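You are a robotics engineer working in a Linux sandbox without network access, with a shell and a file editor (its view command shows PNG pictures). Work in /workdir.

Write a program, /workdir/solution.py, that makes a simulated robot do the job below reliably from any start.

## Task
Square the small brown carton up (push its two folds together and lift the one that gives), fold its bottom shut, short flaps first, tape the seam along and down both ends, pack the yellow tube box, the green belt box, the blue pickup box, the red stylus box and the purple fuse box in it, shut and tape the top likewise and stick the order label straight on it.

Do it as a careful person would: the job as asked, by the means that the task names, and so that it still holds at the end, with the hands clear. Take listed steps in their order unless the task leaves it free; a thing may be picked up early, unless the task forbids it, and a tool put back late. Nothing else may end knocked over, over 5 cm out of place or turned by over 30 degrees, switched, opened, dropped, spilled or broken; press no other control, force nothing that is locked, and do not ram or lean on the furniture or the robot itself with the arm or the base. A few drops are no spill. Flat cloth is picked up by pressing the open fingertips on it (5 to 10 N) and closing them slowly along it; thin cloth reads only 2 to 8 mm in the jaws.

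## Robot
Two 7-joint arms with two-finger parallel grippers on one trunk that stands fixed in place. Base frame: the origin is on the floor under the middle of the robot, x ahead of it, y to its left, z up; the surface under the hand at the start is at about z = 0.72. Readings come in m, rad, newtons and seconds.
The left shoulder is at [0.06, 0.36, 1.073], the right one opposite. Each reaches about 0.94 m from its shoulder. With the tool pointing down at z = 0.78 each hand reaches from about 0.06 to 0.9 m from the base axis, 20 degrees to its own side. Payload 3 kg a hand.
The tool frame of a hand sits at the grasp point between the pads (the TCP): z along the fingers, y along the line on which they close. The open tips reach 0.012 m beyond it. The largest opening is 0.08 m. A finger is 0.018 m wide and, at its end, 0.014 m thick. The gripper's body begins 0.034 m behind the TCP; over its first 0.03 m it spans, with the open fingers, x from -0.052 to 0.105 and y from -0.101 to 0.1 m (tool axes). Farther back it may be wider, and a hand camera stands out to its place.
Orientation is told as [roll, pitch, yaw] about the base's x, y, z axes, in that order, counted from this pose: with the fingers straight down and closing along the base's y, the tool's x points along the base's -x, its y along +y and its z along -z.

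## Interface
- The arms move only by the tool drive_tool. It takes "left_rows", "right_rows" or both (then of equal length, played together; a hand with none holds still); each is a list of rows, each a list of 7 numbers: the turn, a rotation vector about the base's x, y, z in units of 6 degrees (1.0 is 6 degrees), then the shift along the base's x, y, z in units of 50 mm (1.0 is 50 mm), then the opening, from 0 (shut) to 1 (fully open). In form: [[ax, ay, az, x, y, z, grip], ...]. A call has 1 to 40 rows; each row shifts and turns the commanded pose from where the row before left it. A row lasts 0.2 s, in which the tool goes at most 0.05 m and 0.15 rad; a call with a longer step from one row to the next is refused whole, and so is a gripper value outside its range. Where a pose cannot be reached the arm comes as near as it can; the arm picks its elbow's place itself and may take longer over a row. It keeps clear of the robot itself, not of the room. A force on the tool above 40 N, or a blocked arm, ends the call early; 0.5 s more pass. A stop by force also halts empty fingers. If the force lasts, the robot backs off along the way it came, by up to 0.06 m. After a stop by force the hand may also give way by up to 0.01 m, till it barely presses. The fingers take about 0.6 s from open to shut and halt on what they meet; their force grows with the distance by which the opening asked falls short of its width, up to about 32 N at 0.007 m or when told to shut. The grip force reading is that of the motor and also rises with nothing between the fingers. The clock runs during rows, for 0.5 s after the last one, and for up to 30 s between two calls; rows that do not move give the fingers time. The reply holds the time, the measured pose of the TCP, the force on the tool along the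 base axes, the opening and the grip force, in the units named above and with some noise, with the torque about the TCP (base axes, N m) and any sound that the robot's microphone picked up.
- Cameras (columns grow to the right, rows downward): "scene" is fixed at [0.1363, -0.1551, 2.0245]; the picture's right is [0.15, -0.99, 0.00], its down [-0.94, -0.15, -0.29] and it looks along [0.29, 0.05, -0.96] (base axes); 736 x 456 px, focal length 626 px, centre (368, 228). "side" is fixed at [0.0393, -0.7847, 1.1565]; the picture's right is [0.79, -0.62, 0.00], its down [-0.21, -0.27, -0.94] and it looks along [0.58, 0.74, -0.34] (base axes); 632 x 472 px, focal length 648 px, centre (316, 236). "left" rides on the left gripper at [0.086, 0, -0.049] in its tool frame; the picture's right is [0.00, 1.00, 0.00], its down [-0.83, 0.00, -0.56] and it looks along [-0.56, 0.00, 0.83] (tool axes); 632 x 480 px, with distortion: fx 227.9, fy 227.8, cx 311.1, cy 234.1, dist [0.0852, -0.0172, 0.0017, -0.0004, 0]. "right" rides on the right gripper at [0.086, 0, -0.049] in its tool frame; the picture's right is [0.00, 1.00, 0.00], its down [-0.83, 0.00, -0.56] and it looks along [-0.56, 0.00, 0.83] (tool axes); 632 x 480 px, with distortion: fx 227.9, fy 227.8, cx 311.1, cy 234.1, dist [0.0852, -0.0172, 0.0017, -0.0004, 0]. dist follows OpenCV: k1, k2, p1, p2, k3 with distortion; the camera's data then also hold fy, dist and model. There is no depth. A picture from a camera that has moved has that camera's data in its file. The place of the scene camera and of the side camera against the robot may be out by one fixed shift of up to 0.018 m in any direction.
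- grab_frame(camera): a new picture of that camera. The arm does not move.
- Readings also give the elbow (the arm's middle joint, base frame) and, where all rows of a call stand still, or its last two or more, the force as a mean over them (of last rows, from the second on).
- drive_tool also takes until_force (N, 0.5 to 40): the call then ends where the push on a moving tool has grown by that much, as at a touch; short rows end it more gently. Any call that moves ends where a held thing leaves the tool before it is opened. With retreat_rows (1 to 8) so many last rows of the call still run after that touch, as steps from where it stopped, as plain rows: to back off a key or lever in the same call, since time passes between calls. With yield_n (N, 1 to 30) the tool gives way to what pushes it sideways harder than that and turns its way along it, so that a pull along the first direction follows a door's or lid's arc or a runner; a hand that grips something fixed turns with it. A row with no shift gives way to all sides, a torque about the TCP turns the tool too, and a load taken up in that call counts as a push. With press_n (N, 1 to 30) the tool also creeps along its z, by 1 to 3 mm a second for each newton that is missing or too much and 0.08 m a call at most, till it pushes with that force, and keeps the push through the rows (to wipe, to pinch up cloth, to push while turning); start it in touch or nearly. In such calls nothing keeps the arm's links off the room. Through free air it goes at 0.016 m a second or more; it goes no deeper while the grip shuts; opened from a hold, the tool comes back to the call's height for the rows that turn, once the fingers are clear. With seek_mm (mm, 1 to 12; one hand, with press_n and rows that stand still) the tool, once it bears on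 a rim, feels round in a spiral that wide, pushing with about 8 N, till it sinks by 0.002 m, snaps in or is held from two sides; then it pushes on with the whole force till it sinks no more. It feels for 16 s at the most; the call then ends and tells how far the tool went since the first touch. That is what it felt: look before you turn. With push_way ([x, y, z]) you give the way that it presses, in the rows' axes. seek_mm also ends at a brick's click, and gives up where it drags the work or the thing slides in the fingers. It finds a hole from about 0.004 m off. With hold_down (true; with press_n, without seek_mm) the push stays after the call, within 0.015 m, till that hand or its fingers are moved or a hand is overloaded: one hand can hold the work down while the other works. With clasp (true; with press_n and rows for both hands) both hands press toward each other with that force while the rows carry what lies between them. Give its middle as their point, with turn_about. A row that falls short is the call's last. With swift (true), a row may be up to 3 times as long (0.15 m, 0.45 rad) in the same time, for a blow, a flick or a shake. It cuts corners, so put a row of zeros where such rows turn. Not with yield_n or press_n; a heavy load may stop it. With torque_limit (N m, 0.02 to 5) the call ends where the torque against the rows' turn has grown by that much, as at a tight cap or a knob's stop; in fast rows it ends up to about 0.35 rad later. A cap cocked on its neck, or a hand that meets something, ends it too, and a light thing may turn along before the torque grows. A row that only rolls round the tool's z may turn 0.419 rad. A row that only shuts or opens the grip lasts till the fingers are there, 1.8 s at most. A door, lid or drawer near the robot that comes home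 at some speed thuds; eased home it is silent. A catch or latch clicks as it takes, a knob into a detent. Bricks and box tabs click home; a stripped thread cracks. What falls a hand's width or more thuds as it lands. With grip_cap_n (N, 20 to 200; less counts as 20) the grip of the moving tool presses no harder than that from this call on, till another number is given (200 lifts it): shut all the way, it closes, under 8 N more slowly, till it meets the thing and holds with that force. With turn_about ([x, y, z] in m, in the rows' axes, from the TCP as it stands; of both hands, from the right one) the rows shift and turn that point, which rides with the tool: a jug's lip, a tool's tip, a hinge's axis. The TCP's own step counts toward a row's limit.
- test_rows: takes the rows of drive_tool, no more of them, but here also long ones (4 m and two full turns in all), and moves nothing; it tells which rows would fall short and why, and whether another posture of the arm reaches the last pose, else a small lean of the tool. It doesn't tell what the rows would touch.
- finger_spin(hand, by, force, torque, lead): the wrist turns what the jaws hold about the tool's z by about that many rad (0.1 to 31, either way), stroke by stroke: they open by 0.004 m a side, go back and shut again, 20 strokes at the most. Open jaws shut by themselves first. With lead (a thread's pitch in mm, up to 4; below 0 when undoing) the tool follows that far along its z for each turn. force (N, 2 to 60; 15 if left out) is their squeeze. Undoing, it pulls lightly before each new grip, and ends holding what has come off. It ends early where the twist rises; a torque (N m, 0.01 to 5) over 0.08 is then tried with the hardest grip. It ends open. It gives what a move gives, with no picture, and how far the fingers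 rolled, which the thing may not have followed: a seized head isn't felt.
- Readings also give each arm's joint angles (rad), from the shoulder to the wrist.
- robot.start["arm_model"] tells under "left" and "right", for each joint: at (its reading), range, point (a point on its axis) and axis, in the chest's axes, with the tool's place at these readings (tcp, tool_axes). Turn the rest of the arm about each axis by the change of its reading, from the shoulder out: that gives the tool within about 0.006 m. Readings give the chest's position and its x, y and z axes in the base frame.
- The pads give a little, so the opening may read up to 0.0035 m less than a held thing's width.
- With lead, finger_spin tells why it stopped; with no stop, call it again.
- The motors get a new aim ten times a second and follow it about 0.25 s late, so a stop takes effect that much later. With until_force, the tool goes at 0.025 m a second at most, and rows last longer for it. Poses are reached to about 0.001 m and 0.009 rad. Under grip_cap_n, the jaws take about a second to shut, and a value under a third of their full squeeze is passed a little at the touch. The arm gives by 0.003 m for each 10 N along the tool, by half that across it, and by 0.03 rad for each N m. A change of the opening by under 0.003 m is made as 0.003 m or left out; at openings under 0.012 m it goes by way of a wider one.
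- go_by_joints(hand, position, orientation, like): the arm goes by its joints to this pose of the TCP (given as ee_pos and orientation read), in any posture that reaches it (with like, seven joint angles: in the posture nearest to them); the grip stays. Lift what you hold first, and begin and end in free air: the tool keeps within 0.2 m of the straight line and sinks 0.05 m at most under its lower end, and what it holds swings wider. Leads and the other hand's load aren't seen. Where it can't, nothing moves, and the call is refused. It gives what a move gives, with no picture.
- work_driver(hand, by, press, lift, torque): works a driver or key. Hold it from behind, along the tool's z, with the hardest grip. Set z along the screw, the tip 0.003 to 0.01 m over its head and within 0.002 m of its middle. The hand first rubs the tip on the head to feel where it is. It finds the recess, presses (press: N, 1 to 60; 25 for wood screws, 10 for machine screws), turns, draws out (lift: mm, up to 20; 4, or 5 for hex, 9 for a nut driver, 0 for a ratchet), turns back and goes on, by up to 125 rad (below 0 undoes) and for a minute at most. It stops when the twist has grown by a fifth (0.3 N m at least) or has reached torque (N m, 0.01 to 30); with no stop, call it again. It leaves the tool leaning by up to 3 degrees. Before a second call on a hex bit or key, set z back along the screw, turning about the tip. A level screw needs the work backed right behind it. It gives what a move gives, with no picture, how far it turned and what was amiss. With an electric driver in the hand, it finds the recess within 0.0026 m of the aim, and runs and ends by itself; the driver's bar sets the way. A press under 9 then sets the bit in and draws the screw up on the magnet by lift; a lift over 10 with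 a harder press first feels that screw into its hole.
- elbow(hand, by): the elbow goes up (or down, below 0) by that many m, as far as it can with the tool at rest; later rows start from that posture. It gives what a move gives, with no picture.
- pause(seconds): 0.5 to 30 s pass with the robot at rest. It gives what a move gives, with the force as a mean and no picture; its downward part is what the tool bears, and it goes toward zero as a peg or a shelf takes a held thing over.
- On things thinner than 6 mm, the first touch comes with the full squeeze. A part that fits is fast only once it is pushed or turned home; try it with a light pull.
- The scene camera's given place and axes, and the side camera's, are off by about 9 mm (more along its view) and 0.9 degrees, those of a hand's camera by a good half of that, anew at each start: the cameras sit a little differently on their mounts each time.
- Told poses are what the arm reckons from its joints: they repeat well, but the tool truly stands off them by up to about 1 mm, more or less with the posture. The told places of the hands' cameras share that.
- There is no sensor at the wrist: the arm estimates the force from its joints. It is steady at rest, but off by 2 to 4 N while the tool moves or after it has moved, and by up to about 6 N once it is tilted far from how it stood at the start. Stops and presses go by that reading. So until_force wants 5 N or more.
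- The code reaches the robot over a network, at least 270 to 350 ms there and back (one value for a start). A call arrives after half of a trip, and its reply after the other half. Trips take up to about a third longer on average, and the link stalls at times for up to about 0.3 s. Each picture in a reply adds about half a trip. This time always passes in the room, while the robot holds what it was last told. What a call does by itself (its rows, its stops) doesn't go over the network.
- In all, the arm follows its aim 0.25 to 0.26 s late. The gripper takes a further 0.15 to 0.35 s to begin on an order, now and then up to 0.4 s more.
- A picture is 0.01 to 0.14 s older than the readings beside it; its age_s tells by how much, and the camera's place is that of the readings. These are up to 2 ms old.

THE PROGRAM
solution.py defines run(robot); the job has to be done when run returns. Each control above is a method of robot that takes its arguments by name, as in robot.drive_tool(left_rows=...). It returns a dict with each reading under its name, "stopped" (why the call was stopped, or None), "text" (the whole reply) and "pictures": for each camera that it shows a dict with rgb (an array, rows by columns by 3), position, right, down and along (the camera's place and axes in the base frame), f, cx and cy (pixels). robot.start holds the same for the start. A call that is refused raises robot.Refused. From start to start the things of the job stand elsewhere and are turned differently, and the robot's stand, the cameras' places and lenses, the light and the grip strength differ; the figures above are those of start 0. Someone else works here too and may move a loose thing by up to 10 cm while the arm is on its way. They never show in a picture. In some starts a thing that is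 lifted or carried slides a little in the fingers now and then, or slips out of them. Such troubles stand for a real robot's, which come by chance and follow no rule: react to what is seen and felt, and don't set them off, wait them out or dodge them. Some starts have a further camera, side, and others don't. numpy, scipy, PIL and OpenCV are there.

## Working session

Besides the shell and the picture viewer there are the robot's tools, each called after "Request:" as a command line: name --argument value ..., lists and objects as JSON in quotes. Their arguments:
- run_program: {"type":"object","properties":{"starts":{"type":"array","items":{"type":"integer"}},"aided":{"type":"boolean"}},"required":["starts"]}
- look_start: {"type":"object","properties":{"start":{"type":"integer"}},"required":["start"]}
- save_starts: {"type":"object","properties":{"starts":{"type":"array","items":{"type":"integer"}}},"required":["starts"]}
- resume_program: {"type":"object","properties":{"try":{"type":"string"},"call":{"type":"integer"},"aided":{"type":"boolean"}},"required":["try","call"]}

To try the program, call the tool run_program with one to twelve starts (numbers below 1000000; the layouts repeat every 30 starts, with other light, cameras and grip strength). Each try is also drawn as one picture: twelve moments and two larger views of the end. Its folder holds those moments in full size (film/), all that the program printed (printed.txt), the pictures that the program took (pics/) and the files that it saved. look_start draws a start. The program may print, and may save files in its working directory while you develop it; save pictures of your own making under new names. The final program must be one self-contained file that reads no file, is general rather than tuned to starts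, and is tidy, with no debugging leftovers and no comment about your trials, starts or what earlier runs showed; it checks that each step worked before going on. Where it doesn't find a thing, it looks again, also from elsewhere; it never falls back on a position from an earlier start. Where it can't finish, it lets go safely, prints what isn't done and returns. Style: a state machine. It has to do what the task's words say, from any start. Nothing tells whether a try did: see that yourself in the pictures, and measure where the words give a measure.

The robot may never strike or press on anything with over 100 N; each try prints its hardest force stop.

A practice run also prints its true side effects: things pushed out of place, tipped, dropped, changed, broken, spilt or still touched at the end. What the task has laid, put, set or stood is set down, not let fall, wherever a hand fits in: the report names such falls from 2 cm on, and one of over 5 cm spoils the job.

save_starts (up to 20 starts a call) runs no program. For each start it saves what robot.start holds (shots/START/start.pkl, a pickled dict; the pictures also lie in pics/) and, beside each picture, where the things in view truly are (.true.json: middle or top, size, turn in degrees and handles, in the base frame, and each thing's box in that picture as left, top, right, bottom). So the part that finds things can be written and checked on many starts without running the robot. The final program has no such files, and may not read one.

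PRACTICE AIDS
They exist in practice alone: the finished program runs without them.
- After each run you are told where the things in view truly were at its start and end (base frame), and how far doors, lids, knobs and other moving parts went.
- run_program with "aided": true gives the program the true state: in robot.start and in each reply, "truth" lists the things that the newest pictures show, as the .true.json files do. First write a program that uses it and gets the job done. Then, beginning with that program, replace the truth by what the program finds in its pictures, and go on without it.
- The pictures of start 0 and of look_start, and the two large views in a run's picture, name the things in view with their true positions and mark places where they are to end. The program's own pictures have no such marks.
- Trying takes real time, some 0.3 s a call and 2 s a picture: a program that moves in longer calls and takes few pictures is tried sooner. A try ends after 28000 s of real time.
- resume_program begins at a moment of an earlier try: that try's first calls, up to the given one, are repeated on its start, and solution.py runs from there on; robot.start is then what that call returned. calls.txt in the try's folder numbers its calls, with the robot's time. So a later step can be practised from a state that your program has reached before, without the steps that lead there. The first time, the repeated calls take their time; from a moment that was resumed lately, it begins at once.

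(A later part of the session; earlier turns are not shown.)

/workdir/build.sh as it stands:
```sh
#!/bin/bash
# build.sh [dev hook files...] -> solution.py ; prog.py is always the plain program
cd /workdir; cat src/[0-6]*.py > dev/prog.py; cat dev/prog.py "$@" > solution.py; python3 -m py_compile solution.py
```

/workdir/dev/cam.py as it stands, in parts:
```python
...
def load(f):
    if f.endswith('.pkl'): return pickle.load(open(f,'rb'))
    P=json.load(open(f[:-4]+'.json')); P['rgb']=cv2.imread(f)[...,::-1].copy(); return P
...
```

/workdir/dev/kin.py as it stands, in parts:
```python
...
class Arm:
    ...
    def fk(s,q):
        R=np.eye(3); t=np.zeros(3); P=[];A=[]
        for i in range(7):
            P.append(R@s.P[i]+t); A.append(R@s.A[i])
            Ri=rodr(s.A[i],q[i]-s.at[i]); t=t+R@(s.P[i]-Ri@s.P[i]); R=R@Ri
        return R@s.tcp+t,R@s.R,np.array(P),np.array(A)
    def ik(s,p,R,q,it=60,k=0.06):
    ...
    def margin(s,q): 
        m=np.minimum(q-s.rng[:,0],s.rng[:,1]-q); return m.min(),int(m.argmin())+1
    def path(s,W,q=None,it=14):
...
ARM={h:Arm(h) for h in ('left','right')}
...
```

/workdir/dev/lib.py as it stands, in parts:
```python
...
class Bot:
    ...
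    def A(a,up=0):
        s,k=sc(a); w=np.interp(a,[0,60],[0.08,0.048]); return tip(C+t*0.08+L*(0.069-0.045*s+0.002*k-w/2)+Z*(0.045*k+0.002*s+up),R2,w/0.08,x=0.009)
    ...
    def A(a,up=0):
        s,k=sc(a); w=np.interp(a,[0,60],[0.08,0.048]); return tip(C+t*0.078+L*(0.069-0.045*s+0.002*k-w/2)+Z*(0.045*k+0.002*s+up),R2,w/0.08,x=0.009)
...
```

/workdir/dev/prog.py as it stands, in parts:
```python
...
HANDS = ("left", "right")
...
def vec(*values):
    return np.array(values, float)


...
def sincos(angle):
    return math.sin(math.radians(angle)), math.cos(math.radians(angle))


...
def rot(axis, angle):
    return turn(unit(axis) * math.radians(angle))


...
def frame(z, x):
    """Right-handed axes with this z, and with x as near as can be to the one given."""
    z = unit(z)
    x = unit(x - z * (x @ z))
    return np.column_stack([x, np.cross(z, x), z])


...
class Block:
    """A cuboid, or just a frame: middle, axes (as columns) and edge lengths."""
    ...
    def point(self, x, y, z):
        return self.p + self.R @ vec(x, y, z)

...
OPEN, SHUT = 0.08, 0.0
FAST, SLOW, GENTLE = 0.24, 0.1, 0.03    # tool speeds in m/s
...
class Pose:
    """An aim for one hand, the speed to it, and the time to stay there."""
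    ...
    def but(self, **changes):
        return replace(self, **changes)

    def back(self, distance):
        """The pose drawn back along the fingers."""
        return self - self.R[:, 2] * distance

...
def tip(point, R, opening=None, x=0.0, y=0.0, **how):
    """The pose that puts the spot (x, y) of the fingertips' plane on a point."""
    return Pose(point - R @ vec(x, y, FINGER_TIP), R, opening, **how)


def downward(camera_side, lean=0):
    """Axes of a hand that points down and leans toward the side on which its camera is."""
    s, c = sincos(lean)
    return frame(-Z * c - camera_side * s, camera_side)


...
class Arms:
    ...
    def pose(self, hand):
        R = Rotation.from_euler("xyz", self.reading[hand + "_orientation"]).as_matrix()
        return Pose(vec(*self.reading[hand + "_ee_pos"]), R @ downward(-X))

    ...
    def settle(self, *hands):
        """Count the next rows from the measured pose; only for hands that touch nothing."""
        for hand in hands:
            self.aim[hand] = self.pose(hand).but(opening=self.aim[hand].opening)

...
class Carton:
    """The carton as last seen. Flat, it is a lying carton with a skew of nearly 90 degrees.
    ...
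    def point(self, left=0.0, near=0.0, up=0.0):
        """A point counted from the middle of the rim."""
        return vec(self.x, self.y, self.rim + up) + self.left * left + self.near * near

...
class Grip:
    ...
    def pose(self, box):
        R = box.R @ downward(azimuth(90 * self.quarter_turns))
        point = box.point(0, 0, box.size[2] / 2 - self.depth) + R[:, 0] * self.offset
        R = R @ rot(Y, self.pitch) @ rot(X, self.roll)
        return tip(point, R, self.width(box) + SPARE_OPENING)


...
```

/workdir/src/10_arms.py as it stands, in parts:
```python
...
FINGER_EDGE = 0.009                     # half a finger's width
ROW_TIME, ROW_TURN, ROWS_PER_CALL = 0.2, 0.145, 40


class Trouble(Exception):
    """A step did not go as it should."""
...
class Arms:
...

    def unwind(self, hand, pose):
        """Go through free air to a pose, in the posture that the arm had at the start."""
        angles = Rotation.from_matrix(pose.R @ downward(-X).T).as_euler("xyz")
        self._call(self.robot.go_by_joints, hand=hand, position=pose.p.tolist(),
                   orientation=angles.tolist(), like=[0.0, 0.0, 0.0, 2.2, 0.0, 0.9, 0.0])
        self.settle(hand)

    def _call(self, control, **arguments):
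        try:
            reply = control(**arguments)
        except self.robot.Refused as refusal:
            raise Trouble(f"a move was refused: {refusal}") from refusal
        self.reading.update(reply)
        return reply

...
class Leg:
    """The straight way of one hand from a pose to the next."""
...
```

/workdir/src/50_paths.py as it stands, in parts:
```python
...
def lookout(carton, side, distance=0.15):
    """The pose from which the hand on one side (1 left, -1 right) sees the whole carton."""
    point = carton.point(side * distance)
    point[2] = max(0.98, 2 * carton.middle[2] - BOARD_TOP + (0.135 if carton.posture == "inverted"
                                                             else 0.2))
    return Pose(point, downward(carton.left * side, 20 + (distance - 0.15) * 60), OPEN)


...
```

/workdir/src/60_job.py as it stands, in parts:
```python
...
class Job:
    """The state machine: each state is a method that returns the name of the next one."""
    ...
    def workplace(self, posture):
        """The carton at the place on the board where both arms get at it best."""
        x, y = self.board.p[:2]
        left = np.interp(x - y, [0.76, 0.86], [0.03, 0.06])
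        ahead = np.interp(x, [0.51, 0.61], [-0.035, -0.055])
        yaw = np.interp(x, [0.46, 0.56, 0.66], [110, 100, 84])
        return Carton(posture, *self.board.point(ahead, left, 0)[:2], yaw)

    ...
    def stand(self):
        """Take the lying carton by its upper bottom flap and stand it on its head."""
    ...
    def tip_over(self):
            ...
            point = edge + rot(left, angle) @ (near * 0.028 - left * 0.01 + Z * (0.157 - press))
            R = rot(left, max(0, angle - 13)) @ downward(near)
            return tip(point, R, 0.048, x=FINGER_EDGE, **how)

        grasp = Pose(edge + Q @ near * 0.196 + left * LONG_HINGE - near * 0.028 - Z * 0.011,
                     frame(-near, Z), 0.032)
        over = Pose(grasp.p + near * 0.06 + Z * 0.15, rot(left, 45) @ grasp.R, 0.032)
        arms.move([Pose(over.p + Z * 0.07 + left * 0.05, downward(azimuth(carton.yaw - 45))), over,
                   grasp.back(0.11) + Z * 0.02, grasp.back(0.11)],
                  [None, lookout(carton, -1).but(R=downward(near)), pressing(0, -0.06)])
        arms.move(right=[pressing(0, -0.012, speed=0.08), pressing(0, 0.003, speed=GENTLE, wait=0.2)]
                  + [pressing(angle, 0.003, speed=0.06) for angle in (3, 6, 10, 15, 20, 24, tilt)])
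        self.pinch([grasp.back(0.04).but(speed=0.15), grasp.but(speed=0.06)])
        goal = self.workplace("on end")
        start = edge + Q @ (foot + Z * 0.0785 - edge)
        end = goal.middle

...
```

```bash
cd /workdir && python3 - <<'E'
import re
s=open('src/60_job.py').read()
s=s.replace("""grasp.back(0.11) + Z * 0.02, grasp.back(0.11)],""","""grasp.back(0.08) + Z * 0.03, grasp.back(0.08)],""")
s=s.replace("""yaw = np.interp(x, [0.46, 0.56, 0.66], [110, 100, 84])""","""yaw = np.interp(x + y * 0.25, [0.44, 0.5, 0.56, 0.66], [121, 114, 104, 86])""")
open('src/60_job.py','w').write(s)
E
cat > dev/h_t1.py <<'E'

def run(robot):
    T={t['name']:t for t in robot.start['truth']}
    B=np.array(T['packing job board']['centre'][:2]) if 'packing job board' in T else np.array(T['label feeder']['centre'][:2])-[0.101,-0.208]
    j=Job(robot); j.board=Block(vec(*B,0.73),np.eye(3)); arms=j.arms; log=open('log.txt','w')
    arms.move([Pose(vec(0.44, 0.14, 1.06), downward(-X), OPEN)],[Pose(vec(0.44, -0.32, 1.06), downward(-X), OPEN)])
    j.carton=c=Carton('lying',B[0]-0.025,B[1]+0.016,0,5)
    arms.move([lookout(c,1)],[lookout(c,-1)]); arms.settle(*HANDS)
    move=arms.move
    def step(left=None,right=None,**o):
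        for k,(a,b) in enumerate(itertools.zip_longest(left or [],right or [])):
            try: move([a] if a else None,[b] if b else None,**o) if (a or b) else None
            except Trouble as e: print('TROUBLE',k,e,arms.reading['text'][-300:],file=log)
            for h,x in (('left',a),('right',b)):
                if x: print(h[0],k,np.round(x.p,3),'err',np.round(np.linalg.norm(arms.pose(h).p-x.p)*1000),'q',np.round(arms.reading[h+'_joint angles'],2),'elb',np.round(arms.reading[h+'_elbow'],2),file=log,flush=True)
    arms.move=step; arms.width=lambda h:0.0032
    print('B',B,file=log); j.stand()
    arms.move=move; c=j.workplace('upright')
    arms.move([lookout(c,1)],[lookout(c,-1)]); arms.move=step
    arms.move(right=[Pose(j.board.point(-0.02, -0.208, 0.24), downward(-Y), OPEN)])
    label=Block(j.board.point(0.063,-0.208,0.075),np.eye(3))
    R = label.R @ rot(Y, 35) @ frame(X, -Y)
    grasp = tip(label.point(-0.033, 0, 0.001), R, 0.032)
    arms.move(right=[grasp.back(0.06) + Z * 0.05, grasp.back(0.03).but(speed=SLOW)])
E
./build.sh dev/h_t1.py; sed -n 1,60p dev/kin.py; python3 - <<'E'
import pickle
s=pickle.load(open('/workdir/shots/0/start.pkl','rb'))
for j in s['arm_model']['left']['joints'] if 'joints' in s['arm_model']['left'] else []: print(j)
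E
```

```text
import pickle, sys
sys.path.insert(0,'/workdir/dev')
from lib import *
AM=pickle.load(open('/workdir/shots/0/start.pkl','rb'))['arm_model']
CH=V(0,0,1.0731)
def rodr(a,t):
    K=np.array([[0,-a[2],a[1]],[a[2],0,-a[0]],[-a[1],a[0],0]]); return np.eye(3)+math.sin(t)*K+(1-math.cos(t))*K@K
class Arm:
    def __init__(s,h):
        m=AM[h]; s.h=h; s.at=np.array(m['at']); s.P=np.array(m['point'])+CH; s.A=np.array([unit(a) for a in m['axis']])
        s.tcp=np.array(m['tcp'])+CH; s.R=Rot.from_matrix(np.array(m['tool_axes']).T).as_matrix(); s.rng=np.array(m['range'])
    def fk(s,q):
        R=np.eye(3); t=np.zeros(3); P=[];A=[]
        for i in range(7):
            P.append(R@s.P[i]+t); A.append(R@s.A[i])
            Ri=rodr(s.A[i],q[i]-s.at[i]); t=t+R@(s.P[i]-Ri@s.P[i]); R=R@Ri
        return R@s.tcp+t,R@s.R,np.array(P),np.array(A)
    def ik(s,p,R,q,it=60,k=0.06):
        q=np.array(q,float); mid=s.rng.mean(1); half=(s.rng[:,1]-s.rng[:,0])/2
        for n in range(it):
            pc,Rc,P,A=s.fk(q); e=np.r_[p-pc,0.3*rotvec(R@Rc.T)]
            J=np.vstack([np.cross(A,pc-P).T,0.3*A.T])
            Ji=J.T@np.linalg.inv(J@J.T+4e-4*np.eye(6))
            u=(q-mid)/half; g=-(u**7)*4-0.1*u
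            N=np.linalg.svd(J)[2][-1]
            dq=Ji@e+N*np.clip((N@g)*k,-0.03,0.03)*(n<it-4)
            dq*=min(1,0.15/(np.abs(dq).max()+1e-9))
            q=np.clip(q+dq,s.rng[:,0],s.rng[:,1])
        pc,Rc,P,A=s.fk(q)
        return q,np.linalg.norm(p-pc)+0.3*np.linalg.norm(rotvec(R@Rc.T))
    def margin(s,q): 
        m=np.minimum(q-s.rng[:,0],s.rng[:,1]-q); return m.min(),int(m.argmin())+1
    def path(s,W,q=None,it=14):
        q=s.at.copy() if q is None else q; out=[]
        p0,R0_,_,_=s.fk(q)
        for p,R in W:
            a=rotvec(R@R0_.T); n=max(1,math.ceil(max(np.linalg.norm(p-p0)/0.06,np.linalg.norm(a)/0.3))); worst=0; wm=(9,0)
            for k in range(1,n+1):
                q,e=s.ik(p0+(p-p0)*k/n,Rot.from_rotvec(a*k/n).as_matrix()@R0_,q,it); worst=max(worst,e); wm=min(wm,s.margin(q))
            out.append((q,worst,wm)); p0,R0_=p,R
        return out
ARM={h:Arm(h) for h in ('left','right')}
def rep(h,W,q=None):
    o=ARM[h].path(W,q)
    for (p,R),(q,e,m) in zip(W,o):
        print(h[0],np.round(p,3),'z',np.round(R[:,2],2),'x',np.round(R[:,0],2),'err %.3f marg %.2f j%d'%(e,*m),'q',np.round(q,2))
    return o[-1][0]
```

Request:
run_program --starts '[3,20,18]' --aided true

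```text
start 3: the program ran to its end; ended at 38 s after 20 calls; force stops 0; side effects: none; picture: runs/049_start3/film.png
truly, at the start (base frame, m): small brown carton middle [0.435, 0.068, 0.732], turned -90.0 degrees; yellow tube box middle [0.585, 0.255, 0.747], turned -90.0 degrees; small brown carton inside top [0.398, 0.067, 0.801], turned -90.0 degrees; green belt box middle [0.505, 0.255, 0.741], turned -90.0 degrees; blue pickup box middle [0.366, 0.329, 0.747], turned 95.0 degrees; red stylus box middle [0.651, 0.192, 0.733], turned 96.0 degrees; purple fuse box middle [0.34, 0.255, 0.741], turned -90.0 degrees; order label middle [0.523, -0.258, 0.805], turned -90.0 degrees; small brown carton back wall middle [0.435, -0.067, 0.74], turned to 178.0 degrees (shut 90.0, open 0.0); small brown carton back bottom flap middle [0.357, -0.067, 0.74], turned to 0.0 degrees (shut 90.0, open 0.0); small brown carton back top flap middle [0.513, -0.067, 0.74], turned to 0.0 degrees (shut 90.0, open 0.0); packing job board middle [0.46, -0.05, 0.725], turned -90.0 degrees; small brown carton front bottom flap middle [0.357, 0.068, 0.732], turned to 0.0 degrees (shut 90.0, open 0.0); small brown carton left wall middle [0.435, 0.1, 0.738], turned to 2.0 degrees (shut 90.0, open 0.0); small brown carton left bottom flap middle [0.361, 0.1, 0.738], turned to 0.0 degrees (shut 90.0, open 0.0); small brown carton front top flap middle [0.513, 0.068, 0.732], turned to 0.0 degrees (shut 90.0, open 0.0)
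truly, at the end (base frame, m): small brown carton middle [0.435, 0.068, 0.732], turned -90.0 degrees; yellow tube box middle [0.585, 0.255, 0.747], turned -90.0 degrees; small brown carton inside top [0.398, 0.067, 0.801], turned -90.0 degrees; green belt box middle [0.505, 0.255, 0.741], turned -90.0 degrees; blue pickup box middle [0.366, 0.329, 0.747], turned 95.0 degrees; red stylus box middle [0.651, 0.192, 0.733], turned 96.0 degrees; purple fuse box middle [0.34, 0.255, 0.741], turned -90.0 degrees; order label middle [0.523, -0.258, 0.805], turned -90.0 degrees; label feeder middle [0.561, -0.258, 0.767], turned -90.0 degrees; red tape gun middle [0.461, -0.385, 0.759], turned 180.0 degrees; small brown carton right wall middle [0.435, -0.1, 0.734], turned to 2.0 degrees (shut 90.0, open 0.0); small brown carton right top flap middle [0.509, -0.1, 0.734], turned to -0.0 degrees (shut 90.0, open 0.0); small brown carton right bottom flap middle [0.361, -0.1, 0.734], turned to -0.0 degrees (shut 90.0, open 0.0); small brown carton back wall middle [0.435, -0.067, 0.74], turned to 178.0 degrees (shut 90.0, open 0.0); small brown carton back top flap middle [0.513, -0.067, 0.74], turned to 0.0 degrees (shut 90.0, open 0.0); small brown carton back bottom flap middle [0.357, -0.067, 0.74], turned to 0.0 degrees (shut 90.0, open 0.0)
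truly, parts that move: small brown carton back wall turns from 90 (shut) to 0 (open) degrees: 178 at the start, 178 to 178 on the way, 178 at the end; small brown carton back bottom flap turns from 90 (shut) to 0 (open) degrees: 0 at the start, 0 to 0 on the way, 0 at the end; small brown carton back top flap turns from 90 (shut) to 0 (open) degrees: 0 at the start, 0 to 0 on the way, 0 at the end; small brown carton front bottom flap turns from 90 (shut) to 0 (open) degrees: 0 at the start, 0 to 0 on the way, 0 at the end; small brown carton left wall turns from 90 (shut) to 0 (open) degrees: 2 at the start, 2 to 2 on the way, 2 at the end; small brown carton left bottom flap turns from 90 (shut) to 0 (open) degrees: 0 at the start, 0 to 0 on the way, 0 at the end; small brown carton front top flap turns from 90 (shut) to 0 (open) degrees: 0 at the start, 0 to 0 on the way, 0 at the end; small brown carton left top flap turns from 90 (shut) to 0 (open) degrees: 0 at the start, 0 to 0 on the way, 0 at the end

start 20: the program crashed; ended at 30 s after 17 calls; force stops 0; side effects: none; picture: runs/049_start20/film.png
truly, at the start (base frame, m): small brown carton middle [0.485, 0.118, 0.732], turned -90.0 degrees; yellow tube box middle [0.635, 0.305, 0.747], turned -90.0 degrees; small brown carton inside top [0.448, 0.117, 0.801], turned -90.0 degrees; green belt box middle [0.555, 0.305, 0.741], turned -90.0 degrees; blue pickup box middle [0.47, 0.35, 0.747], turned -90.0 degrees; red stylus box middle [0.47, 0.27, 0.743], turned -90.0 degrees; purple fuse box middle [0.39, 0.305, 0.741], turned -90.0 degrees; order label middle [0.573, -0.208, 0.805], turned -90.0 degrees; carton leaflet middle [0.783, 0.0, 0.853], turned -90.0 degrees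; small brown carton back top flap middle [0.563, -0.017, 0.74], turned to 0.0 degrees (shut 90.0, open 0.0); small brown carton back wall middle [0.485, -0.017, 0.74], turned to 178.0 degrees (shut 90.0, open 0.0); packing job board middle [0.51, 0.0, 0.725], turned -90.0 degrees; small brown carton front top flap middle [0.563, 0.118, 0.732], turned to 0.0 degrees (shut 90.0, open 0.0); small brown carton left top flap middle [0.559, 0.15, 0.738], turned to 0.0 degrees (shut 90.0, open 0.0); label feeder middle [0.611, -0.208, 0.767], turned -90.0 degrees; small brown carton left wall middle [0.485, 0.15, 0.738], turned to 2.0 degrees (shut 90.0, open 0.0)
truly, at the end (base frame, m): small brown carton middle [0.485, 0.118, 0.732], turned -90.0 degrees; yellow tube box middle [0.635, 0.305, 0.747], turned -90.0 degrees; small brown carton inside top [0.448, 0.117, 0.801], turned -90.0 degrees; green belt box middle [0.555, 0.305, 0.741], turned -90.0 degrees; blue pickup box middle [0.47, 0.35, 0.747], turned -90.0 degrees; red stylus box middle [0.47, 0.27, 0.743], turned -90.0 degrees; purple fuse box middle [0.39, 0.305, 0.741], turned -90.0 degrees; order label middle [0.573, -0.208, 0.805], turned -90.0 degrees; small brown carton back bottom flap middle [0.407, -0.017, 0.74], turned to 0.0 degrees (shut 90.0, open 0.0); small brown carton back wall middle [0.485, -0.017, 0.74], turned to 178.0 degrees (shut 90.0, open 0.0); small brown carton right bottom flap middle [0.411, -0.05, 0.734], turned to -0.0 degrees (shut 90.0, open 0.0); small brown carton front bottom flap middle [0.407, 0.118, 0.732], turned to 0.0 degrees (shut 90.0, open 0.0); small brown carton right wall middle [0.485, -0.05, 0.734], turned to 2.0 degrees (shut 90.0, open 0.0); packing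 job board middle [0.51, 0.0, 0.725], turned -90.0 degrees; small brown carton left bottom flap middle [0.411, 0.15, 0.738], turned to 0.0 degrees (shut 90.0, open 0.0); small brown carton left wall middle [0.485, 0.15, 0.738], turned to 2.0 degrees (shut 90.0, open 0.0)
truly, parts that move: small brown carton back top flap turns from 90 (shut) to 0 (open) degrees: 0 at the start, 0 to 0 on the way, 0 at the end; small brown carton back wall turns from 90 (shut) to 0 (open) degrees: 178 at the start, 178 to 178 on the way, 178 at the end; small brown carton front top flap turns from 90 (shut) to 0 (open) degrees: 0 at the start, 0 to 0 on the way, 0 at the end; small brown carton left top flap turns from 90 (shut) to 0 (open) degrees: 0 at the start, 0 to 0 on the way, 0 at the end; small brown carton left wall turns from 90 (shut) to 0 (open) degrees: 2 at the start, 2 to 2 on the way, 2 at the end; small brown carton left bottom flap turns from 90 (shut) to 0 (open) degrees: 0 at the start, 0 to 0 on the way, 0 at the end; small brown carton front bottom flap turns from 90 (shut) to 0 (open) degrees: 0 at the start, 0 to 0 on the way, 0 at the end; small brown carton back bottom flap turns from 90 (shut) to 0 (open) degrees: 0 at the start, 0 to 0 on the way, 0 at the end
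Traceback (most recent call last):
  File "solution.py", line 1206, in run
    arms.move([lookout(c,1)],[lookout(c,-1)]); arms.move=step
    ~~~~~~~~~^^^^^^^^^^^^^^^^^^^^^^^^^^^^^^^^
  File "solution.py", line 195, in move
    raise Trouble(reply["stopped"] or "a pose was out of reach")
<run_path>.Trouble: a pose was out of reach

start 18: the program ran to its end; ended at 42 s after 20 calls; force stops 0; side effects: none; picture: runs/049_start18/film.png
truly, at the start (base frame, m): small brown carton middle [0.485, -0.082, 0.732], turned -90.0 degrees; yellow tube box middle [0.635, 0.105, 0.747], turned -90.0 degrees; small brown carton inside top [0.448, -0.083, 0.801], turned -90.0 degrees; green belt box middle [0.555, 0.105, 0.741], turned -90.0 degrees; blue pickup box middle [0.4, 0.169, 0.747], turned -16.0 degrees; red stylus box middle [0.719, 0.081, 0.733], turned -126.0 degrees; purple fuse box middle [0.384, 0.066, 0.741], turned -66.0 degrees; order label middle [0.573, -0.408, 0.805], turned -90.0 degrees; small brown carton back wall middle [0.485, -0.217, 0.74], turned to 178.0 degrees (shut 90.0, open 0.0); small brown carton back top flap middle [0.563, -0.217, 0.74], turned to 0.0 degrees (shut 90.0, open 0.0); small brown carton back bottom flap middle [0.407, -0.217, 0.74], turned to 0.0 degrees (shut 90.0, open 0.0); packing job board middle [0.51, -0.2, 0.725], turned -90.0 degrees; small brown carton left wall middle [0.485, -0.05, 0.738], turned to 2.0 degrees (shut 90.0, open 0.0); small brown carton front top flap middle [0.563, -0.082, 0.732], turned to 0.0 degrees (shut 90.0, open 0.0); small brown carton front bottom flap middle [0.407, -0.082, 0.732], turned to 0.0 degrees (shut 90.0, open 0.0); small brown carton left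 top flap middle [0.559, -0.05, 0.738], turned to 0.0 degrees (shut 90.0, open 0.0)
truly, at the end (base frame, m): small brown carton middle [0.485, -0.082, 0.732], turned -90.0 degrees; yellow tube box middle [0.635, 0.105, 0.747], turned -90.0 degrees; small brown carton inside top [0.448, -0.083, 0.801], turned -90.0 degrees; green belt box middle [0.555, 0.105, 0.741], turned -90.0 degrees; blue pickup box middle [0.4, 0.169, 0.747], turned -16.0 degrees; red stylus box middle [0.719, 0.081, 0.733], turned -126.0 degrees; purple fuse box middle [0.384, 0.066, 0.741], turned -66.0 degrees; order label middle [0.573, -0.408, 0.805], turned -90.0 degrees; label feeder middle [0.611, -0.408, 0.767], turned -90.0 degrees; red tape gun middle [0.511, -0.535, 0.759], turned 180.0 degrees; small brown carton right wall middle [0.485, -0.25, 0.734], turned to 2.0 degrees (shut 90.0, open 0.0); small brown carton right top flap middle [0.559, -0.25, 0.734], turned to -0.0 degrees (shut 90.0, open 0.0); small brown carton right bottom flap middle [0.411, -0.25, 0.734], turned to -0.0 degrees (shut 90.0, open 0.0); small brown carton back wall middle [0.485, -0.217, 0.74], turned to 178.0 degrees (shut 90.0, open 0.0); small brown carton back top flap middle [0.563, -0.217, 0.74], turned to 0.0 degrees (shut 90.0, open 0.0); small brown carton back bottom flap middle [0.407, -0.217, 0.74], turned to 0.0 degrees (shut 90.0, open 0.0)
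truly, parts that move: small brown carton back wall turns from 90 (shut) to 0 (open) degrees: 178 at the start, 178 to 178 on the way, 178 at the end; small brown carton back top flap turns from 90 (shut) to 0 (open) degrees: 0 at the start, 0 to 0 on the way, 0 at the end; small brown carton back bottom flap turns from 90 (shut) to 0 (open) degrees: 0 at the start, 0 to 0 on the way, 0 at the end; small brown carton left wall turns from 90 (shut) to 0 (open) degrees: 2 at the start, 2 to 2 on the way, 2 at the end; small brown carton front top flap turns from 90 (shut) to 0 (open) degrees: 0 at the start, 0 to 0 on the way, 0 at the end; small brown carton front bottom flap turns from 90 (shut) to 0 (open) degrees: 0 at the start, 0 to 0 on the way, 0 at the end; small brown carton left top flap turns from 90 (shut) to 0 (open) degrees: 0 at the start, 0 to 0 on the way, 0 at the end; small brown carton left bottom flap turns from 90 (shut) to 0 (open) degrees: 0 at the start, 0 to 0 on the way, 0 at the end
```

```bash
cd /workdir && for s in 3 20 18; do cut -c1-200 runs/049_start$s/log.txt; done; ./k -c "
from kin import *
print(ARM['left'].rng.T)"
```

```text
B [ 0.46 -0.05]
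l 0 [ 0.274 -0.04   0.97 ] err 1.0 q [-0.08 -0.71  1.4   2.7  -0.19  0.38 -0.06] elb [-0.13  0.26  1.32]
r 0 [ 0.576 -0.279  1.088] err 2.0 q [ 1.24  0.2  -1.33  1.94  0.6   1.5  -2.35] elb [ 0.16 -0.31  1.38]
l 1 [ 0.294 -0.04   0.87 ] err 1.0 q [-0.19 -1.6   2.02  2.56 -0.15  0.41  0.58] elb [-0.24  0.23  1.03]
l 2 [ 0.344 -0.04   0.87 ] err 1.0 q [-0.35 -1.62  1.97  2.53 -0.33  0.29  0.72] elb [-0.21  0.18  1.02]
l 3 [ 0.344 -0.04   0.87 ] err 1.0 q [-0.35 -1.62  1.97  2.53 -0.33  0.29  0.72] elb [-0.21  0.18  1.03]
l 0 [ 0.344 -0.04   0.91 ] err 1.0 q [-0.33 -1.55  1.88  2.58 -0.44  0.28  0.71] elb [-0.21  0.18  1.05]
TROUBLE 1 a pose was out of reach rasp_force: 0.1
right_joint angles: [1.244, 0.201, -1.325, 1.941, 0.595, 1.504, -2.351]
right_elbow: [0.1619, -0.3068, 1.379]
left joints allow a turn about the tool's z of: [0.0, -2.443]
chest position: [0.0001, -0.0002, 1.0729]
chest axes: [[1.0, 0.0, -0.0001], [0.0, 1.0, 0.0], [0.0001, 0.0, 1.0]]
l 1 [ 0.372 -0.043  0.976] err 37.0 q [-0.37 -1.5   1.83  2.62  0.12  0.2   0.11] elb [-0.21  0.17  1.07]
TROUBLE 2 a pose was out of reach 8
right_grasp_force: 0.0
right_joint angles: [1.244, 0.201, -1.325, 1.941, 0.595, 1.503, -2.351]
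right_elbow: [0.1619, -0.3068, 1.379]
left joints allow a turn about the tool's z of: [0.0, -2.443]
chest position: [-0.0, -0.0002, 1.0729]
chest axes: [[1.0, 0.0, 0.0], [0.0, 1.0, 0.0], [0.0, 0.0, 1.0]]
l 2 [ 0.417 -0.037  1.003] err 85.0 q [-0.37 -1.51  1.83  2.62  0.12  0.2   0.11] elb [-0.21  0.17  1.07]
TROUBLE 3 a pose was out of reach 8
right_grasp_force: 0.1
right_joint angles: [1.244, 0.201, -1.325, 1.941, 0.595, 1.503, -2.351]
right_elbow: [0.1619, -0.3068, 1.379]
left joints allow a turn about the tool's z of: [0.0, -2.443]
chest position: [-0.0, -0.0002, 1.0729]
chest axes: [[1.0, 0.0, 0.0], [0.0, 1.0, 0.0], [0.0, 0.0, 1.0]]
l 3 [ 0.458 -0.008  0.989] err 115.0 q [-0.37 -1.51  1.83  2.62  0.12  0.2   0.11] elb [-0.21  0.17  1.07]
TROUBLE 4 a pose was out of reach 8
right_grasp_force: 0.1
right_joint angles: [1.244, 0.201, -1.325, 1.941, 0.595, 1.503, -2.351]
right_elbow: [0.1619, -0.3068, 1.379]
left joints allow a turn about the tool's z of: [0.0, -2.443]
chest position: [-0.0, -0.0002, 1.0729]
chest axes: [[1.0, 0.0, 0.0], [0.0, 1.0, 0.0], [0.0, 0.0, 1.0]]
l 4 [0.47  0.032 0.959] err 135.0 q [-0.37 -1.51  1.83  2.62  0.12  0.2   0.11] elb [-0.21  0.17  1.07]
TROUBLE 5 a pose was out of reach 8
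right_grasp_force: 0.0
right_joint angles: [1.244, 0.201, -1.325, 1.941, 0.595, 1.504, -2.351]
right_elbow: [0.1619, -0.3068, 1.379]
left joints allow a turn about the tool's z of: [0.0, -2.269]
chest position: [-0.0, -0.0002, 1.0729]
chest axes: [[1.0, 0.0, 0.0], [0.0, 1.0, 0.0], [0.0, 0.0, 1.0]]
l 5 [0.395 0.043 0.956] err 82.0 q [-0.34 -1.68  1.84  2.52  0.76  0.51 -0.23] elb [-0.21  0.18  1.02]
TROUBLE 6 a pose was out of reach 8
right_grasp_force: 0.0
right_joint angles: [1.244, 0.201, -1.325, 1.941, 0.595, 1.504, -2.351]
right_elbow: [0.1619, -0.3068, 1.379]
left joints allow a turn about the tool's z of: [0.0, -2.269]
chest position: [-0.0, -0.0002, 1.0729]
chest axes: [[1.0, 0.0, 0.0], [0.0, 1.0, 0.0], [0.0, 0.0, 1.0]]
l 6 [0.395 0.043 0.945] err 81.0 q [-0.34 -1.68  1.84  2.52  0.76  0.51 -0.23] elb [-0.21  0.18  1.02]
TROUBLE 7 a pose was out of reach 8
right_grasp_force: 0.1
right_joint angles: [1.244, 0.201, -1.325, 1.941, 0.595, 1.504, -2.351]
right_elbow: [0.1619, -0.3068, 1.379]
left joints allow a turn about the tool's z of: [0.0, -2.269]
chest position: [-0.0, -0.0002, 1.0729]
chest axes: [[1.0, 0.0, 0.0], [0.0, 1.0, 0.0], [0.0, 0.0, 1.0]]
l 7 [0.395 0.043 0.933] err 82.0 q [-0.34 -1.68  1.84  2.52  0.76  0.51 -0.23] elb [-0.21  0.18  1.02]
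TROUBLE 8 a pose was out of reach 8
right_grasp_force: 0.1
right_joint angles: [1.244, 0.201, -1.325, 1.941, 0.595, 1.504, -2.351]
right_elbow: [0.1619, -0.3068, 1.379]
left joints allow a turn about the tool's z of: [0.0, -2.269]
chest position: [-0.0, -0.0002, 1.0729]
chest axes: [[1.0, 0.0, 0.0], [0.0, 1.0, 0.0], [0.0, 0.0, 1.0]]
l 8 [0.395 0.043 0.933] err 82.0 q [-0.34 -1.68  1.84  2.52  0.76  0.51 -0.23] elb [-0.21  0.18  1.02]
TROUBLE 9 a pose was out of reach 8
right_grasp_force: 0.0
right_joint angles: [1.244, 0.201, -1.325, 1.941, 0.595, 1.504, -2.351]
right_elbow: [0.1619, -0.3068, 1.379]
left joints allow a turn about the tool's z of: [0.0, -2.269]
chest position: [-0.0, -0.0002, 1.0729]
chest axes: [[1.0, 0.0, 0.0], [0.0, 1.0, 0.0], [0.0, 0.0, 1.0]]
l 9 [0.395 0.043 1.003] err 100.0 q [-0.34 -1.68  1.84  2.52  0.76  0.51 -0.23] elb [-0.21  0.18  1.02]
r 0 [ 0.44  -0.258  0.97 ] err 1.0 q [ 0.92 -0.4  -0.69  2.69 -0.35  0.8  -1.05] elb [ 0.06 -0.44  1.39]
r 0 [ 0.431 -0.258  0.897] err 1.0 q [ 0.65 -0.19 -0.37  2.89 -2.63  0.58  1.24] elb [ 0.09 -0.37  1.4 ]
r 1 [ 0.456 -0.258  0.83 ] err 1.0 q [ 0.68  0.14 -0.34  2.78 -2.76  0.73  1.52] elb [ 0.17 -0.3   1.37]
B [0.51 0.  ]
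l 0 [0.324 0.01  0.97 ] err 1.0 q [-0.16 -0.76  1.37  2.82 -0.02  0.21 -0.3 ] elb [-0.13  0.25  1.31]
r 0 [ 0.589 -0.247  1.088] err 2.0 q [ 0.75  0.08 -0.72  1.96  0.54  1.36 -2.12] elb [ 0.16 -0.34  1.38]
l 1 [0.344 0.01  0.87 ] err 1.0 q [-0.22 -1.72  2.1   2.68  0.09  0.2   0.46] elb [-0.22  0.23  0.98]
l 2 [0.394 0.01  0.87 ] err 1.0 q [-0.42 -1.72  1.98  2.62 -0.39  0.09  0.83] elb [-0.19  0.17  0.99]
l 3 [0.394 0.01  0.87 ] err 1.0 q [-0.42 -1.72  1.98  2.62 -0.39  0.08  0.82] elb [-0.19  0.17  0.99]
l 0 [0.394 0.01  0.91 ] err 0.0 q [-0.41 -1.69  1.88  2.67 -0.43  0.04  0.76] elb [-0.19  0.16  1.01]
TROUBLE 1 a pose was out of reach sp_force: 0.0
right_joint angles: [0.752, 0.079, -0.721, 1.96, 0.539, 1.353, -2.117]
right_elbow: [0.1601, -0.341, 1.383]
left joints allow a turn about the tool's z of: [0.0, -1.745]
chest position: [0.0, -0.0001, 1.0729]
chest axes: [[1.0, 0.0, -0.0001], [0.0, 1.0, 0.0001], [0.0001, -0.0001, 1.0]]
l 1 [0.422 0.007 0.976] err 66.0 q [-0.43 -1.66  1.86  2.68 -0.44  0.03  0.73] elb [-0.19  0.16  1.02]
TROUBLE 2 a pose was out of reach 
right_grasp_force: 0.1
right_joint angles: [0.752, 0.079, -0.721, 1.96, 0.539, 1.353, -2.117]
right_elbow: [0.1601, -0.341, 1.383]
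left joints allow a turn about the tool's z of: [0.0, -1.745]
chest position: [-0.0001, -0.0001, 1.0729]
chest axes: [[1.0, 0.0, 0.0], [0.0, 1.0, 0.0], [0.0, 0.0, 1.0]]
l 2 [0.467 0.013 1.003] err 113.0 q [-0.43 -1.66  1.86  2.68 -0.44  0.03  0.73] elb [-0.19  0.16  1.02]
TROUBLE 3 a pose was out of reach 
right_grasp_force: 0.0
right_joint angles: [0.752, 0.079, -0.721, 1.96, 0.539, 1.353, -2.117]
right_elbow: [0.1601, -0.341, 1.383]
left joints allow a turn about the tool's z of: [0.0, -1.745]
chest position: [-0.0001, -0.0001, 1.0729]
chest axes: [[1.0, 0.0, 0.0], [0.0, 1.0, 0.0], [0.0, 0.0, 1.0]]
l 3 [0.509 0.041 0.989] err 138.0 q [-0.43 -1.66  1.86  2.68 -0.44  0.03  0.73] elb [-0.19  0.16  1.02]
TROUBLE 4 a pose was out of reach sp_force: 0.1
right_joint angles: [0.752, 0.079, -0.721, 1.96, 0.539, 1.353, -2.117]
right_elbow: [0.1601, -0.341, 1.383]
left joints allow a turn about the tool's z of: [0.0, -2.269]
chest position: [0.0, -0.0002, 1.0729]
chest axes: [[1.0, 0.0, -0.0001], [0.0, 1.0, 0.0001], [0.0001, -0.0001, 1.0]]
l 4 [0.523 0.08  0.959] err 143.0 q [-0.47 -1.61  1.91  2.7   0.04 -0.    0.32] elb [-0.18  0.15  1.03]
TROUBLE 5 a pose was out of reach 
right_grasp_force: 0.0
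right_joint angles: [0.752, 0.079, -0.721, 1.96, 0.539, 1.353, -2.117]
right_elbow: [0.1601, -0.341, 1.383]
left joints allow a turn about the tool's z of: [0.0, -2.443]
chest position: [-0.0001, -0.0001, 1.0729]
chest axes: [[1.0, 0.0, 0.0], [0.0, 1.0, 0.0], [0.0, 0.0, 1.0]]
l 5 [0.454 0.096 0.956] err 98.0 q [-0.47 -1.63  1.99  2.64  0.66  0.12 -0.13] elb [-0.19  0.15  1.02]
TROUBLE 6 a pose was out of reach 
right_grasp_force: 0.0
right_joint angles: [0.752, 0.079, -0.721, 1.96, 0.539, 1.353, -2.117]
right_elbow: [0.1601, -0.341, 1.383]
left joints allow a turn about the tool's z of: [0.0, -2.269]
chest position: [-0.0001, -0.0001, 1.0729]
chest axes: [[1.0, 0.0, 0.0], [0.0, 1.0, 0.0], [0.0, 0.0, 1.0]]
l 6 [0.454 0.096 0.944] err 88.0 q [-0.45 -1.69  1.97  2.58  0.93  0.3  -0.28] elb [-0.19  0.16  1.  ]
TROUBLE 7 a pose was out of reach 
right_grasp_force: 0.1
right_joint angles: [0.752, 0.079, -0.721, 1.96, 0.539, 1.353, -2.117]
right_elbow: [0.1601, -0.341, 1.383]
left joints allow a turn about the tool's z of: [0.0, -2.269]
chest position: [-0.0001, -0.0001, 1.0729]
chest axes: [[1.0, 0.0, 0.0], [0.0, 1.0, 0.0], [0.0, 0.0, 1.0]]
l 7 [0.454 0.096 0.932] err 84.0 q [-0.45 -1.69  1.96  2.58  0.93  0.31 -0.28] elb [-0.19  0.16  1.01]
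TROUBLE 8 a pose was out of reach 
right_grasp_force: 0.1
right_joint angles: [0.752, 0.079, -0.721, 1.96, 0.539, 1.353, -2.117]
right_elbow: [0.1601, -0.341, 1.383]
left joints allow a turn about the tool's z of: [0.0, -2.269]
chest position: [-0.0001, -0.0001, 1.0729]
chest axes: [[1.0, 0.0, 0.0], [0.0, 1.0, 0.0], [0.0, 0.0, 1.0]]
l 8 [0.454 0.096 0.932] err 84.0 q [-0.45 -1.69  1.96  2.58  0.93  0.31 -0.28] elb [-0.19  0.16  1.01]
TROUBLE 9 a pose was out of reach 
right_grasp_force: 0.1
right_joint angles: [0.752, 0.079, -0.721, 1.96, 0.539, 1.353, -2.117]
right_elbow: [0.1601, -0.341, 1.383]
left joints allow a turn about the tool's z of: [0.0, -2.269]
chest position: [-0.0001, -0.0001, 1.0729]
chest axes: [[1.0, 0.0, 0.0], [0.0, 1.0, 0.0], [0.0, 0.0, 1.0]]
l 9 [0.454 0.096 1.002] err 116.0 q [-0.45 -1.69  1.96  2.58  0.93  0.31 -0.28] elb [-0.19  0.16  1.01]
B [ 0.51 -0.2 ]
l 0 [ 0.324 -0.19   0.97 ] err 1.0 q [ 0.91  0.29  0.4   2.07 -1.18  0.96  0.51] elb [0.14 0.21 1.35]
r 0 [ 0.619 -0.433  1.088] err 1.0 q [ 0.44  0.34 -0.81  1.66  0.55  1.66 -2.53] elb [ 0.23 -0.35  1.35]
l 1 [ 0.344 -0.19   0.87 ] err 1.0 q [ 1.24  0.74  0.2   1.96 -1.79  1.62  1.09] elb [0.13 0.1  1.25]
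l 2 [ 0.394 -0.19   0.87 ] err 0.0 q [ 1.18  0.75  0.16  1.92 -1.86  1.55  1.08] elb [0.15 0.1  1.25]
l 3 [ 0.394 -0.19   0.87 ] err 1.0 q [ 1.18  0.75  0.16  1.92 -1.86  1.55  1.08] elb [0.15 0.1  1.25]
l 0 [ 0.394 -0.19   0.91 ] err 1.0 q [ 1.18  0.66  0.17  1.96 -1.84  1.53  1.03] elb [0.15 0.12 1.27]
l 1 [ 0.422 -0.193  0.976] err 1.0 q [ 1.02  0.46  0.24  1.92 -1.56  1.24  0.74] elb [0.16 0.17 1.32]
l 2 [ 0.467 -0.187  1.003] err 0.0 q [ 0.83  0.46  0.31  1.72 -1.06  1.13  0.41] elb [0.18 0.19 1.32]
l 3 [ 0.508 -0.158  0.989] err 1.0 q [ 0.64  0.53  0.37  1.59 -0.6   1.14  0.29] elb [0.22 0.2  1.31]
l 4 [ 0.521 -0.118  0.959] err 1.0 q [ 0.44  0.5   0.43  1.72 -0.25  0.98  0.32] elb [0.24 0.24 1.31]
l 5 [ 0.447 -0.107  0.956] err 1.0 q [ 0.6   0.32  0.29  1.97 -0.12  0.87  1.46] elb [0.19 0.24 1.35]
l 6 [ 0.447 -0.107  0.944] err 1.0 q [ 0.61  0.34  0.29  1.98 -0.12  0.84  1.46] elb [0.19 0.24 1.34]
l 7 [ 0.447 -0.107  0.932] err 1.0 q [ 0.61  0.35  0.28  1.98 -0.13  0.82  1.47] elb [0.2  0.24 1.34]
l 8 [ 0.447 -0.107  0.932] err 1.0 q [ 0.61  0.35  0.28  1.98 -0.13  0.82  1.47] elb [0.2  0.24 1.34]
l 9 [ 0.447 -0.107  1.002] err 1.0 q [ 0.6   0.26  0.3   1.93 -0.09  0.97  1.44] elb [0.18 0.25 1.36]
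r 0 [ 0.49  -0.408  0.97 ] err 0.0 q [ 0.52 -0.24 -0.64  2.57 -0.21  0.77 -1.53] elb [ 0.07 -0.41  1.4 ]
r 0 [ 0.481 -0.408  0.897] err 1.0 q [ 1.09 -1.19 -1.78  2.81 -2.75  0.66 -0.08] elb [-0.01 -0.66  1.18]
TROUBLE 1 a pose was out of reach ar as the arm can: row 4 (row 4: joint 2, 5 at its end (1 is at the shoulder); short by 0.008 m and 0.0 rad)
right joints allow a turn about the tool's z of: [2.618, -2.967]
chest position: [-0.0002, 0.0001, 1.0729]
chest axes: [[1.0, 0.0001, 0.0001], [-0.0001, 1.0, 0.0001], [-0.0001, -0.0001, 1.0]]
r 1 [ 0.506 -0.408  0.83 ] err 9.0 q [ 1.02 -1.72 -2.09  2.72 -2.86  0.82 -0.58] elb [-0.04 -0.66  0.98]
[[-2.86234 -1.72788 -2.86234  0.10472 -2.86234 -0.57596 -3.64774]
 [ 2.86234  1.72788  2.86234  3.03687  2.86234  3.12414  2.07694]]
```

```bash
cd /workdir && ./build.sh && cat > /tmp/a.py <<'E'
import kin, numpy as np
from prog import *
rng=np.random.default_rng(0); A=kin.ARM['right']
def sols(pose,n=60):
    out=[]
    for _ in range(n):
        q=rng.uniform(A.rng[:,0],A.rng[:,1])*[0.6,0.6,0.6,1,1,1,1]
        q,e=A.ik(pose.p,pose.R,q,it=120)
        if e<0.002 and A.fk(q)[2][3][2]>1.0 and not any(np.abs(q-o).max()<0.7 for o in out): out.append(q)
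    return out
for B in ((0.46,-0.1),(0.51,-0.2),(0.56,0),(0.66,-0.2)):
    j=Job.__new__(Job); j.board=Block(vec(*B,0.73),np.eye(3)); c=j.workplace('upright')
    label=Block(j.board.point(0.063,-0.208,0.075),np.eye(3)); R=rot(Y,35)@frame(X,-Y); grasp=tip(label.point(-0.033,0,0.001),R)
    s,k=sincos(50); lay=tip(c.point(0.036,0.03,0.016),frame(-c.near*k-Z*s,-c.left))
    print('B',B,round(c.yaw))
    for q in sols(grasp,30):
        o=A.path([(p.p,p.R) for p in (grasp+vec(-0.05,0,0.12),lay+Z*0.08,lay)],q)
        print(' ',np.round(q,1),'elb',np.round(A.fk(q)[2][3],2),'m %.2f j%d'%A.margin(q),'| lay',np.round(o[-1][0],1),'e %.3f m %.2f'%(max(x[1] for x in o),min(x[2][0] for x in o)))
E
./k /tmp/a.py
```

```text
B (0.46, -0.1) 121
B (0.51, -0.2) 119
B (0.56, 0) 104
  [-0.2  0.5  0.5  2.4 -2.6  0.7  1.1] elb [ 0.27 -0.37  1.32] m 0.22 j5 | lay [ 0.1  0.5  0.7  2.2 -1.9  0.6  0.6] e 0.000 m 0.28
  [ 1.9  1.5 -1.1  2.3  2.8  0.5 -2.7] elb [ 0.04 -0.03  1.05] m 0.11 j5 | lay [ 1.9  0.9 -0.8  2.1  1.8 -0.  -2.3] e 0.000 m 0.20
  [ 2.2 -1.  -2.   2.4 -2.7  1.   0.6] elb [ 0.29 -0.54  1.22] m 0.17 j5 | lay [ 2.7 -1.2 -1.8  2.3 -2.2  1.2  0.2] e 0.000 m 0.17
  [-1.3 -1.5  2.   2.3  2.7  0.5 -2.7] elb [ 0.04 -0.04  1.05] m 0.11 j5 | lay [-1.  -1.2  2.   2.2  1.8  0.3 -2. ] e 0.000 m 0.21
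B (0.66, -0.2) 95
  [ 1.8 -1.4 -2.   2.1 -2.8  0.6 -0. ] elb [ 0.2  -0.65  1.11] m 0.09 j5 | lay [ 2.3 -1.1 -1.9  2.3 -2.2  1.   0.2] e 0.000 m 0.17
  [ 1.2  1.4 -1.2  2.2  2.8  0.8 -3.2] elb [ 0.24 -0.09  1.1 ] m 0.10 j5 | lay [ 1.8  1.1 -1.1  2.2  2.1  0.3 -2.5] e 0.000 m 0.18
  [-1.3  1.3  1.1  2.1 -2.8  0.6  0. ] elb [ 0.2  -0.65  1.12] m 0.08 j5 | lay [-0.7  0.8  1.1  2.3 -2.1  0.8  0.4] e 0.000 m 0.16
  [-1.9 -1.4  2.   2.2  2.8  0.8 -3.2] elb [ 0.24 -0.09  1.09] m 0.10 j5 | lay [-1.3 -1.2  2.   2.3  2.1  0.4 -2.4] e 0.000 m 0.18
```

```bash
cd /workdir && python3 - <<'E'
s=open('src/10_arms.py').read()
old=s[s.index("    def unwind("):s.index("    def _call(")]
new='''    def unwind(self, hand, pose, like=PLAIN_POSTURE):
        """Go through free air to a pose, with the joints as near as can be to given angles."""
        angles = Rotation.from_matrix(pose.R @ downward(-X).T).as_euler("xyz")
        self._call(self.robot.go_by_joints, hand=hand, position=pose.p.tolist(),
                   orientation=angles.tolist(), like=like)
        self.settle(hand)

'''
s=s.replace(old,new)
s=s.replace("ROW_TIME, ROW_TURN, ROWS_PER_CALL = 0.2, 0.145, 40\n","""ROW_TIME, ROW_TURN, ROWS_PER_CALL = 0.2, 0.145, 40
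PLAIN_POSTURE = [0.0, 0.0, 0.0, 2.2, 0.0, 0.9, 0.0]
ELBOW_AHEAD = [1.2, 0.6, 0.2, 2.1, -1.6, 1.3, 0.8]      # for the left hand pointing forward
""")
open('src/10_arms.py','w').write(s)
E
cat > dev/h_t1.py <<'E'

import re
BS=[(0.46,-0.05),(0.46,-0.1),(0.51,0),(0.51,-0.05),(0.51,-0.1),(0.51,-0.15),(0.51,-0.2),(0.56,0),(0.56,-0.055),(0.56,-0.2),(0.61,0),(0.61,-0.15),(0.66,0),(0.66,-0.1),(0.66,-0.2)]
def short(t):
    if 'fall short' not in t: return 'ok'
    t=re.sub(r'; no clear posture[^)]*|; another posture[^)]*| \(1 is at the shoulder\)| hand would fall short','',t.replace('\n',' '))
    return t[:130]
def test(arms,hand,path):
    rows=[]; now=arms.aim[hand]
    for g in path:
        l=Leg(hand,now,g); rows+=l.rows(2,0); now=l.goal
    return short(arms.robot.test_rows(**{hand+'_rows':rows[:40]})['text'])
def run(robot):
    j=Job(robot); arms=j.arms; log=open('log.txt','w')
    arms.move([Pose(vec(0.44, 0.14, 1.06), downward(-X), OPEN)],[Pose(vec(0.5, -0.42, 1.06), downward(-X), OPEN)])
    for B in BS:
        j.board=Block(vec(*B,0.73),np.eye(3)); j.carton=Carton('lying',B[0]-0.025,B[1]+0.016,0,5); W=[]
        move=arms.move; arms.move=lambda left=None,right=None,**o: W.extend(left); arms.width=lambda h:0.0032
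        j.stand(); arms.move=move
        try:
            arms.unwind('left',W[0]+Z*0.03,ELBOW_AHEAD)
            print(B,'stand',np.round(arms.reading['left_joint angles'],1),test(arms,'left',W[1:]+[lookout(j.carton,1)]),file=log,flush=True)
        except Trouble as e: print(B,e,file=log)
    arms.unwind('left',Pose(vec(0.44,0.3,1.06),downward(-X)))
    for B in BS:
        j.board=Block(vec(*B,0.73),np.eye(3)); c=j.workplace('upright')
        arms.unwind('right',Pose(j.board.point(-0.02, -0.208, 0.24), downward(-Y), OPEN))
        label=Block(j.board.point(0.063,-0.208,0.075),np.eye(3)); s,k=sincos(50); lay=tip(c.point(0.036,0.03,0.016),frame(-c.near*k-Z*s,-c.left))
        for pitch in (35,50):
            grasp = tip(label.point(-0.033, 0, 0.001), rot(Y, pitch) @ frame(X, -Y), 0.032)
            print(B,'label',pitch,test(arms,'right',[grasp.back(0.06) + Z * 0.05, grasp.back(0.03),grasp,grasp+vec(-0.05,0,0.12),lay+Z*0.1-c.near*0.025,lay,lay+c.near*0.04+Z*0.02,lay+c.near*0.04+Z*0.15-c.left*0.2,lookout(c,-1)]),file=log,flush=True)
E
./build.sh dev/h_t1.py
```

```text
(no output)
```

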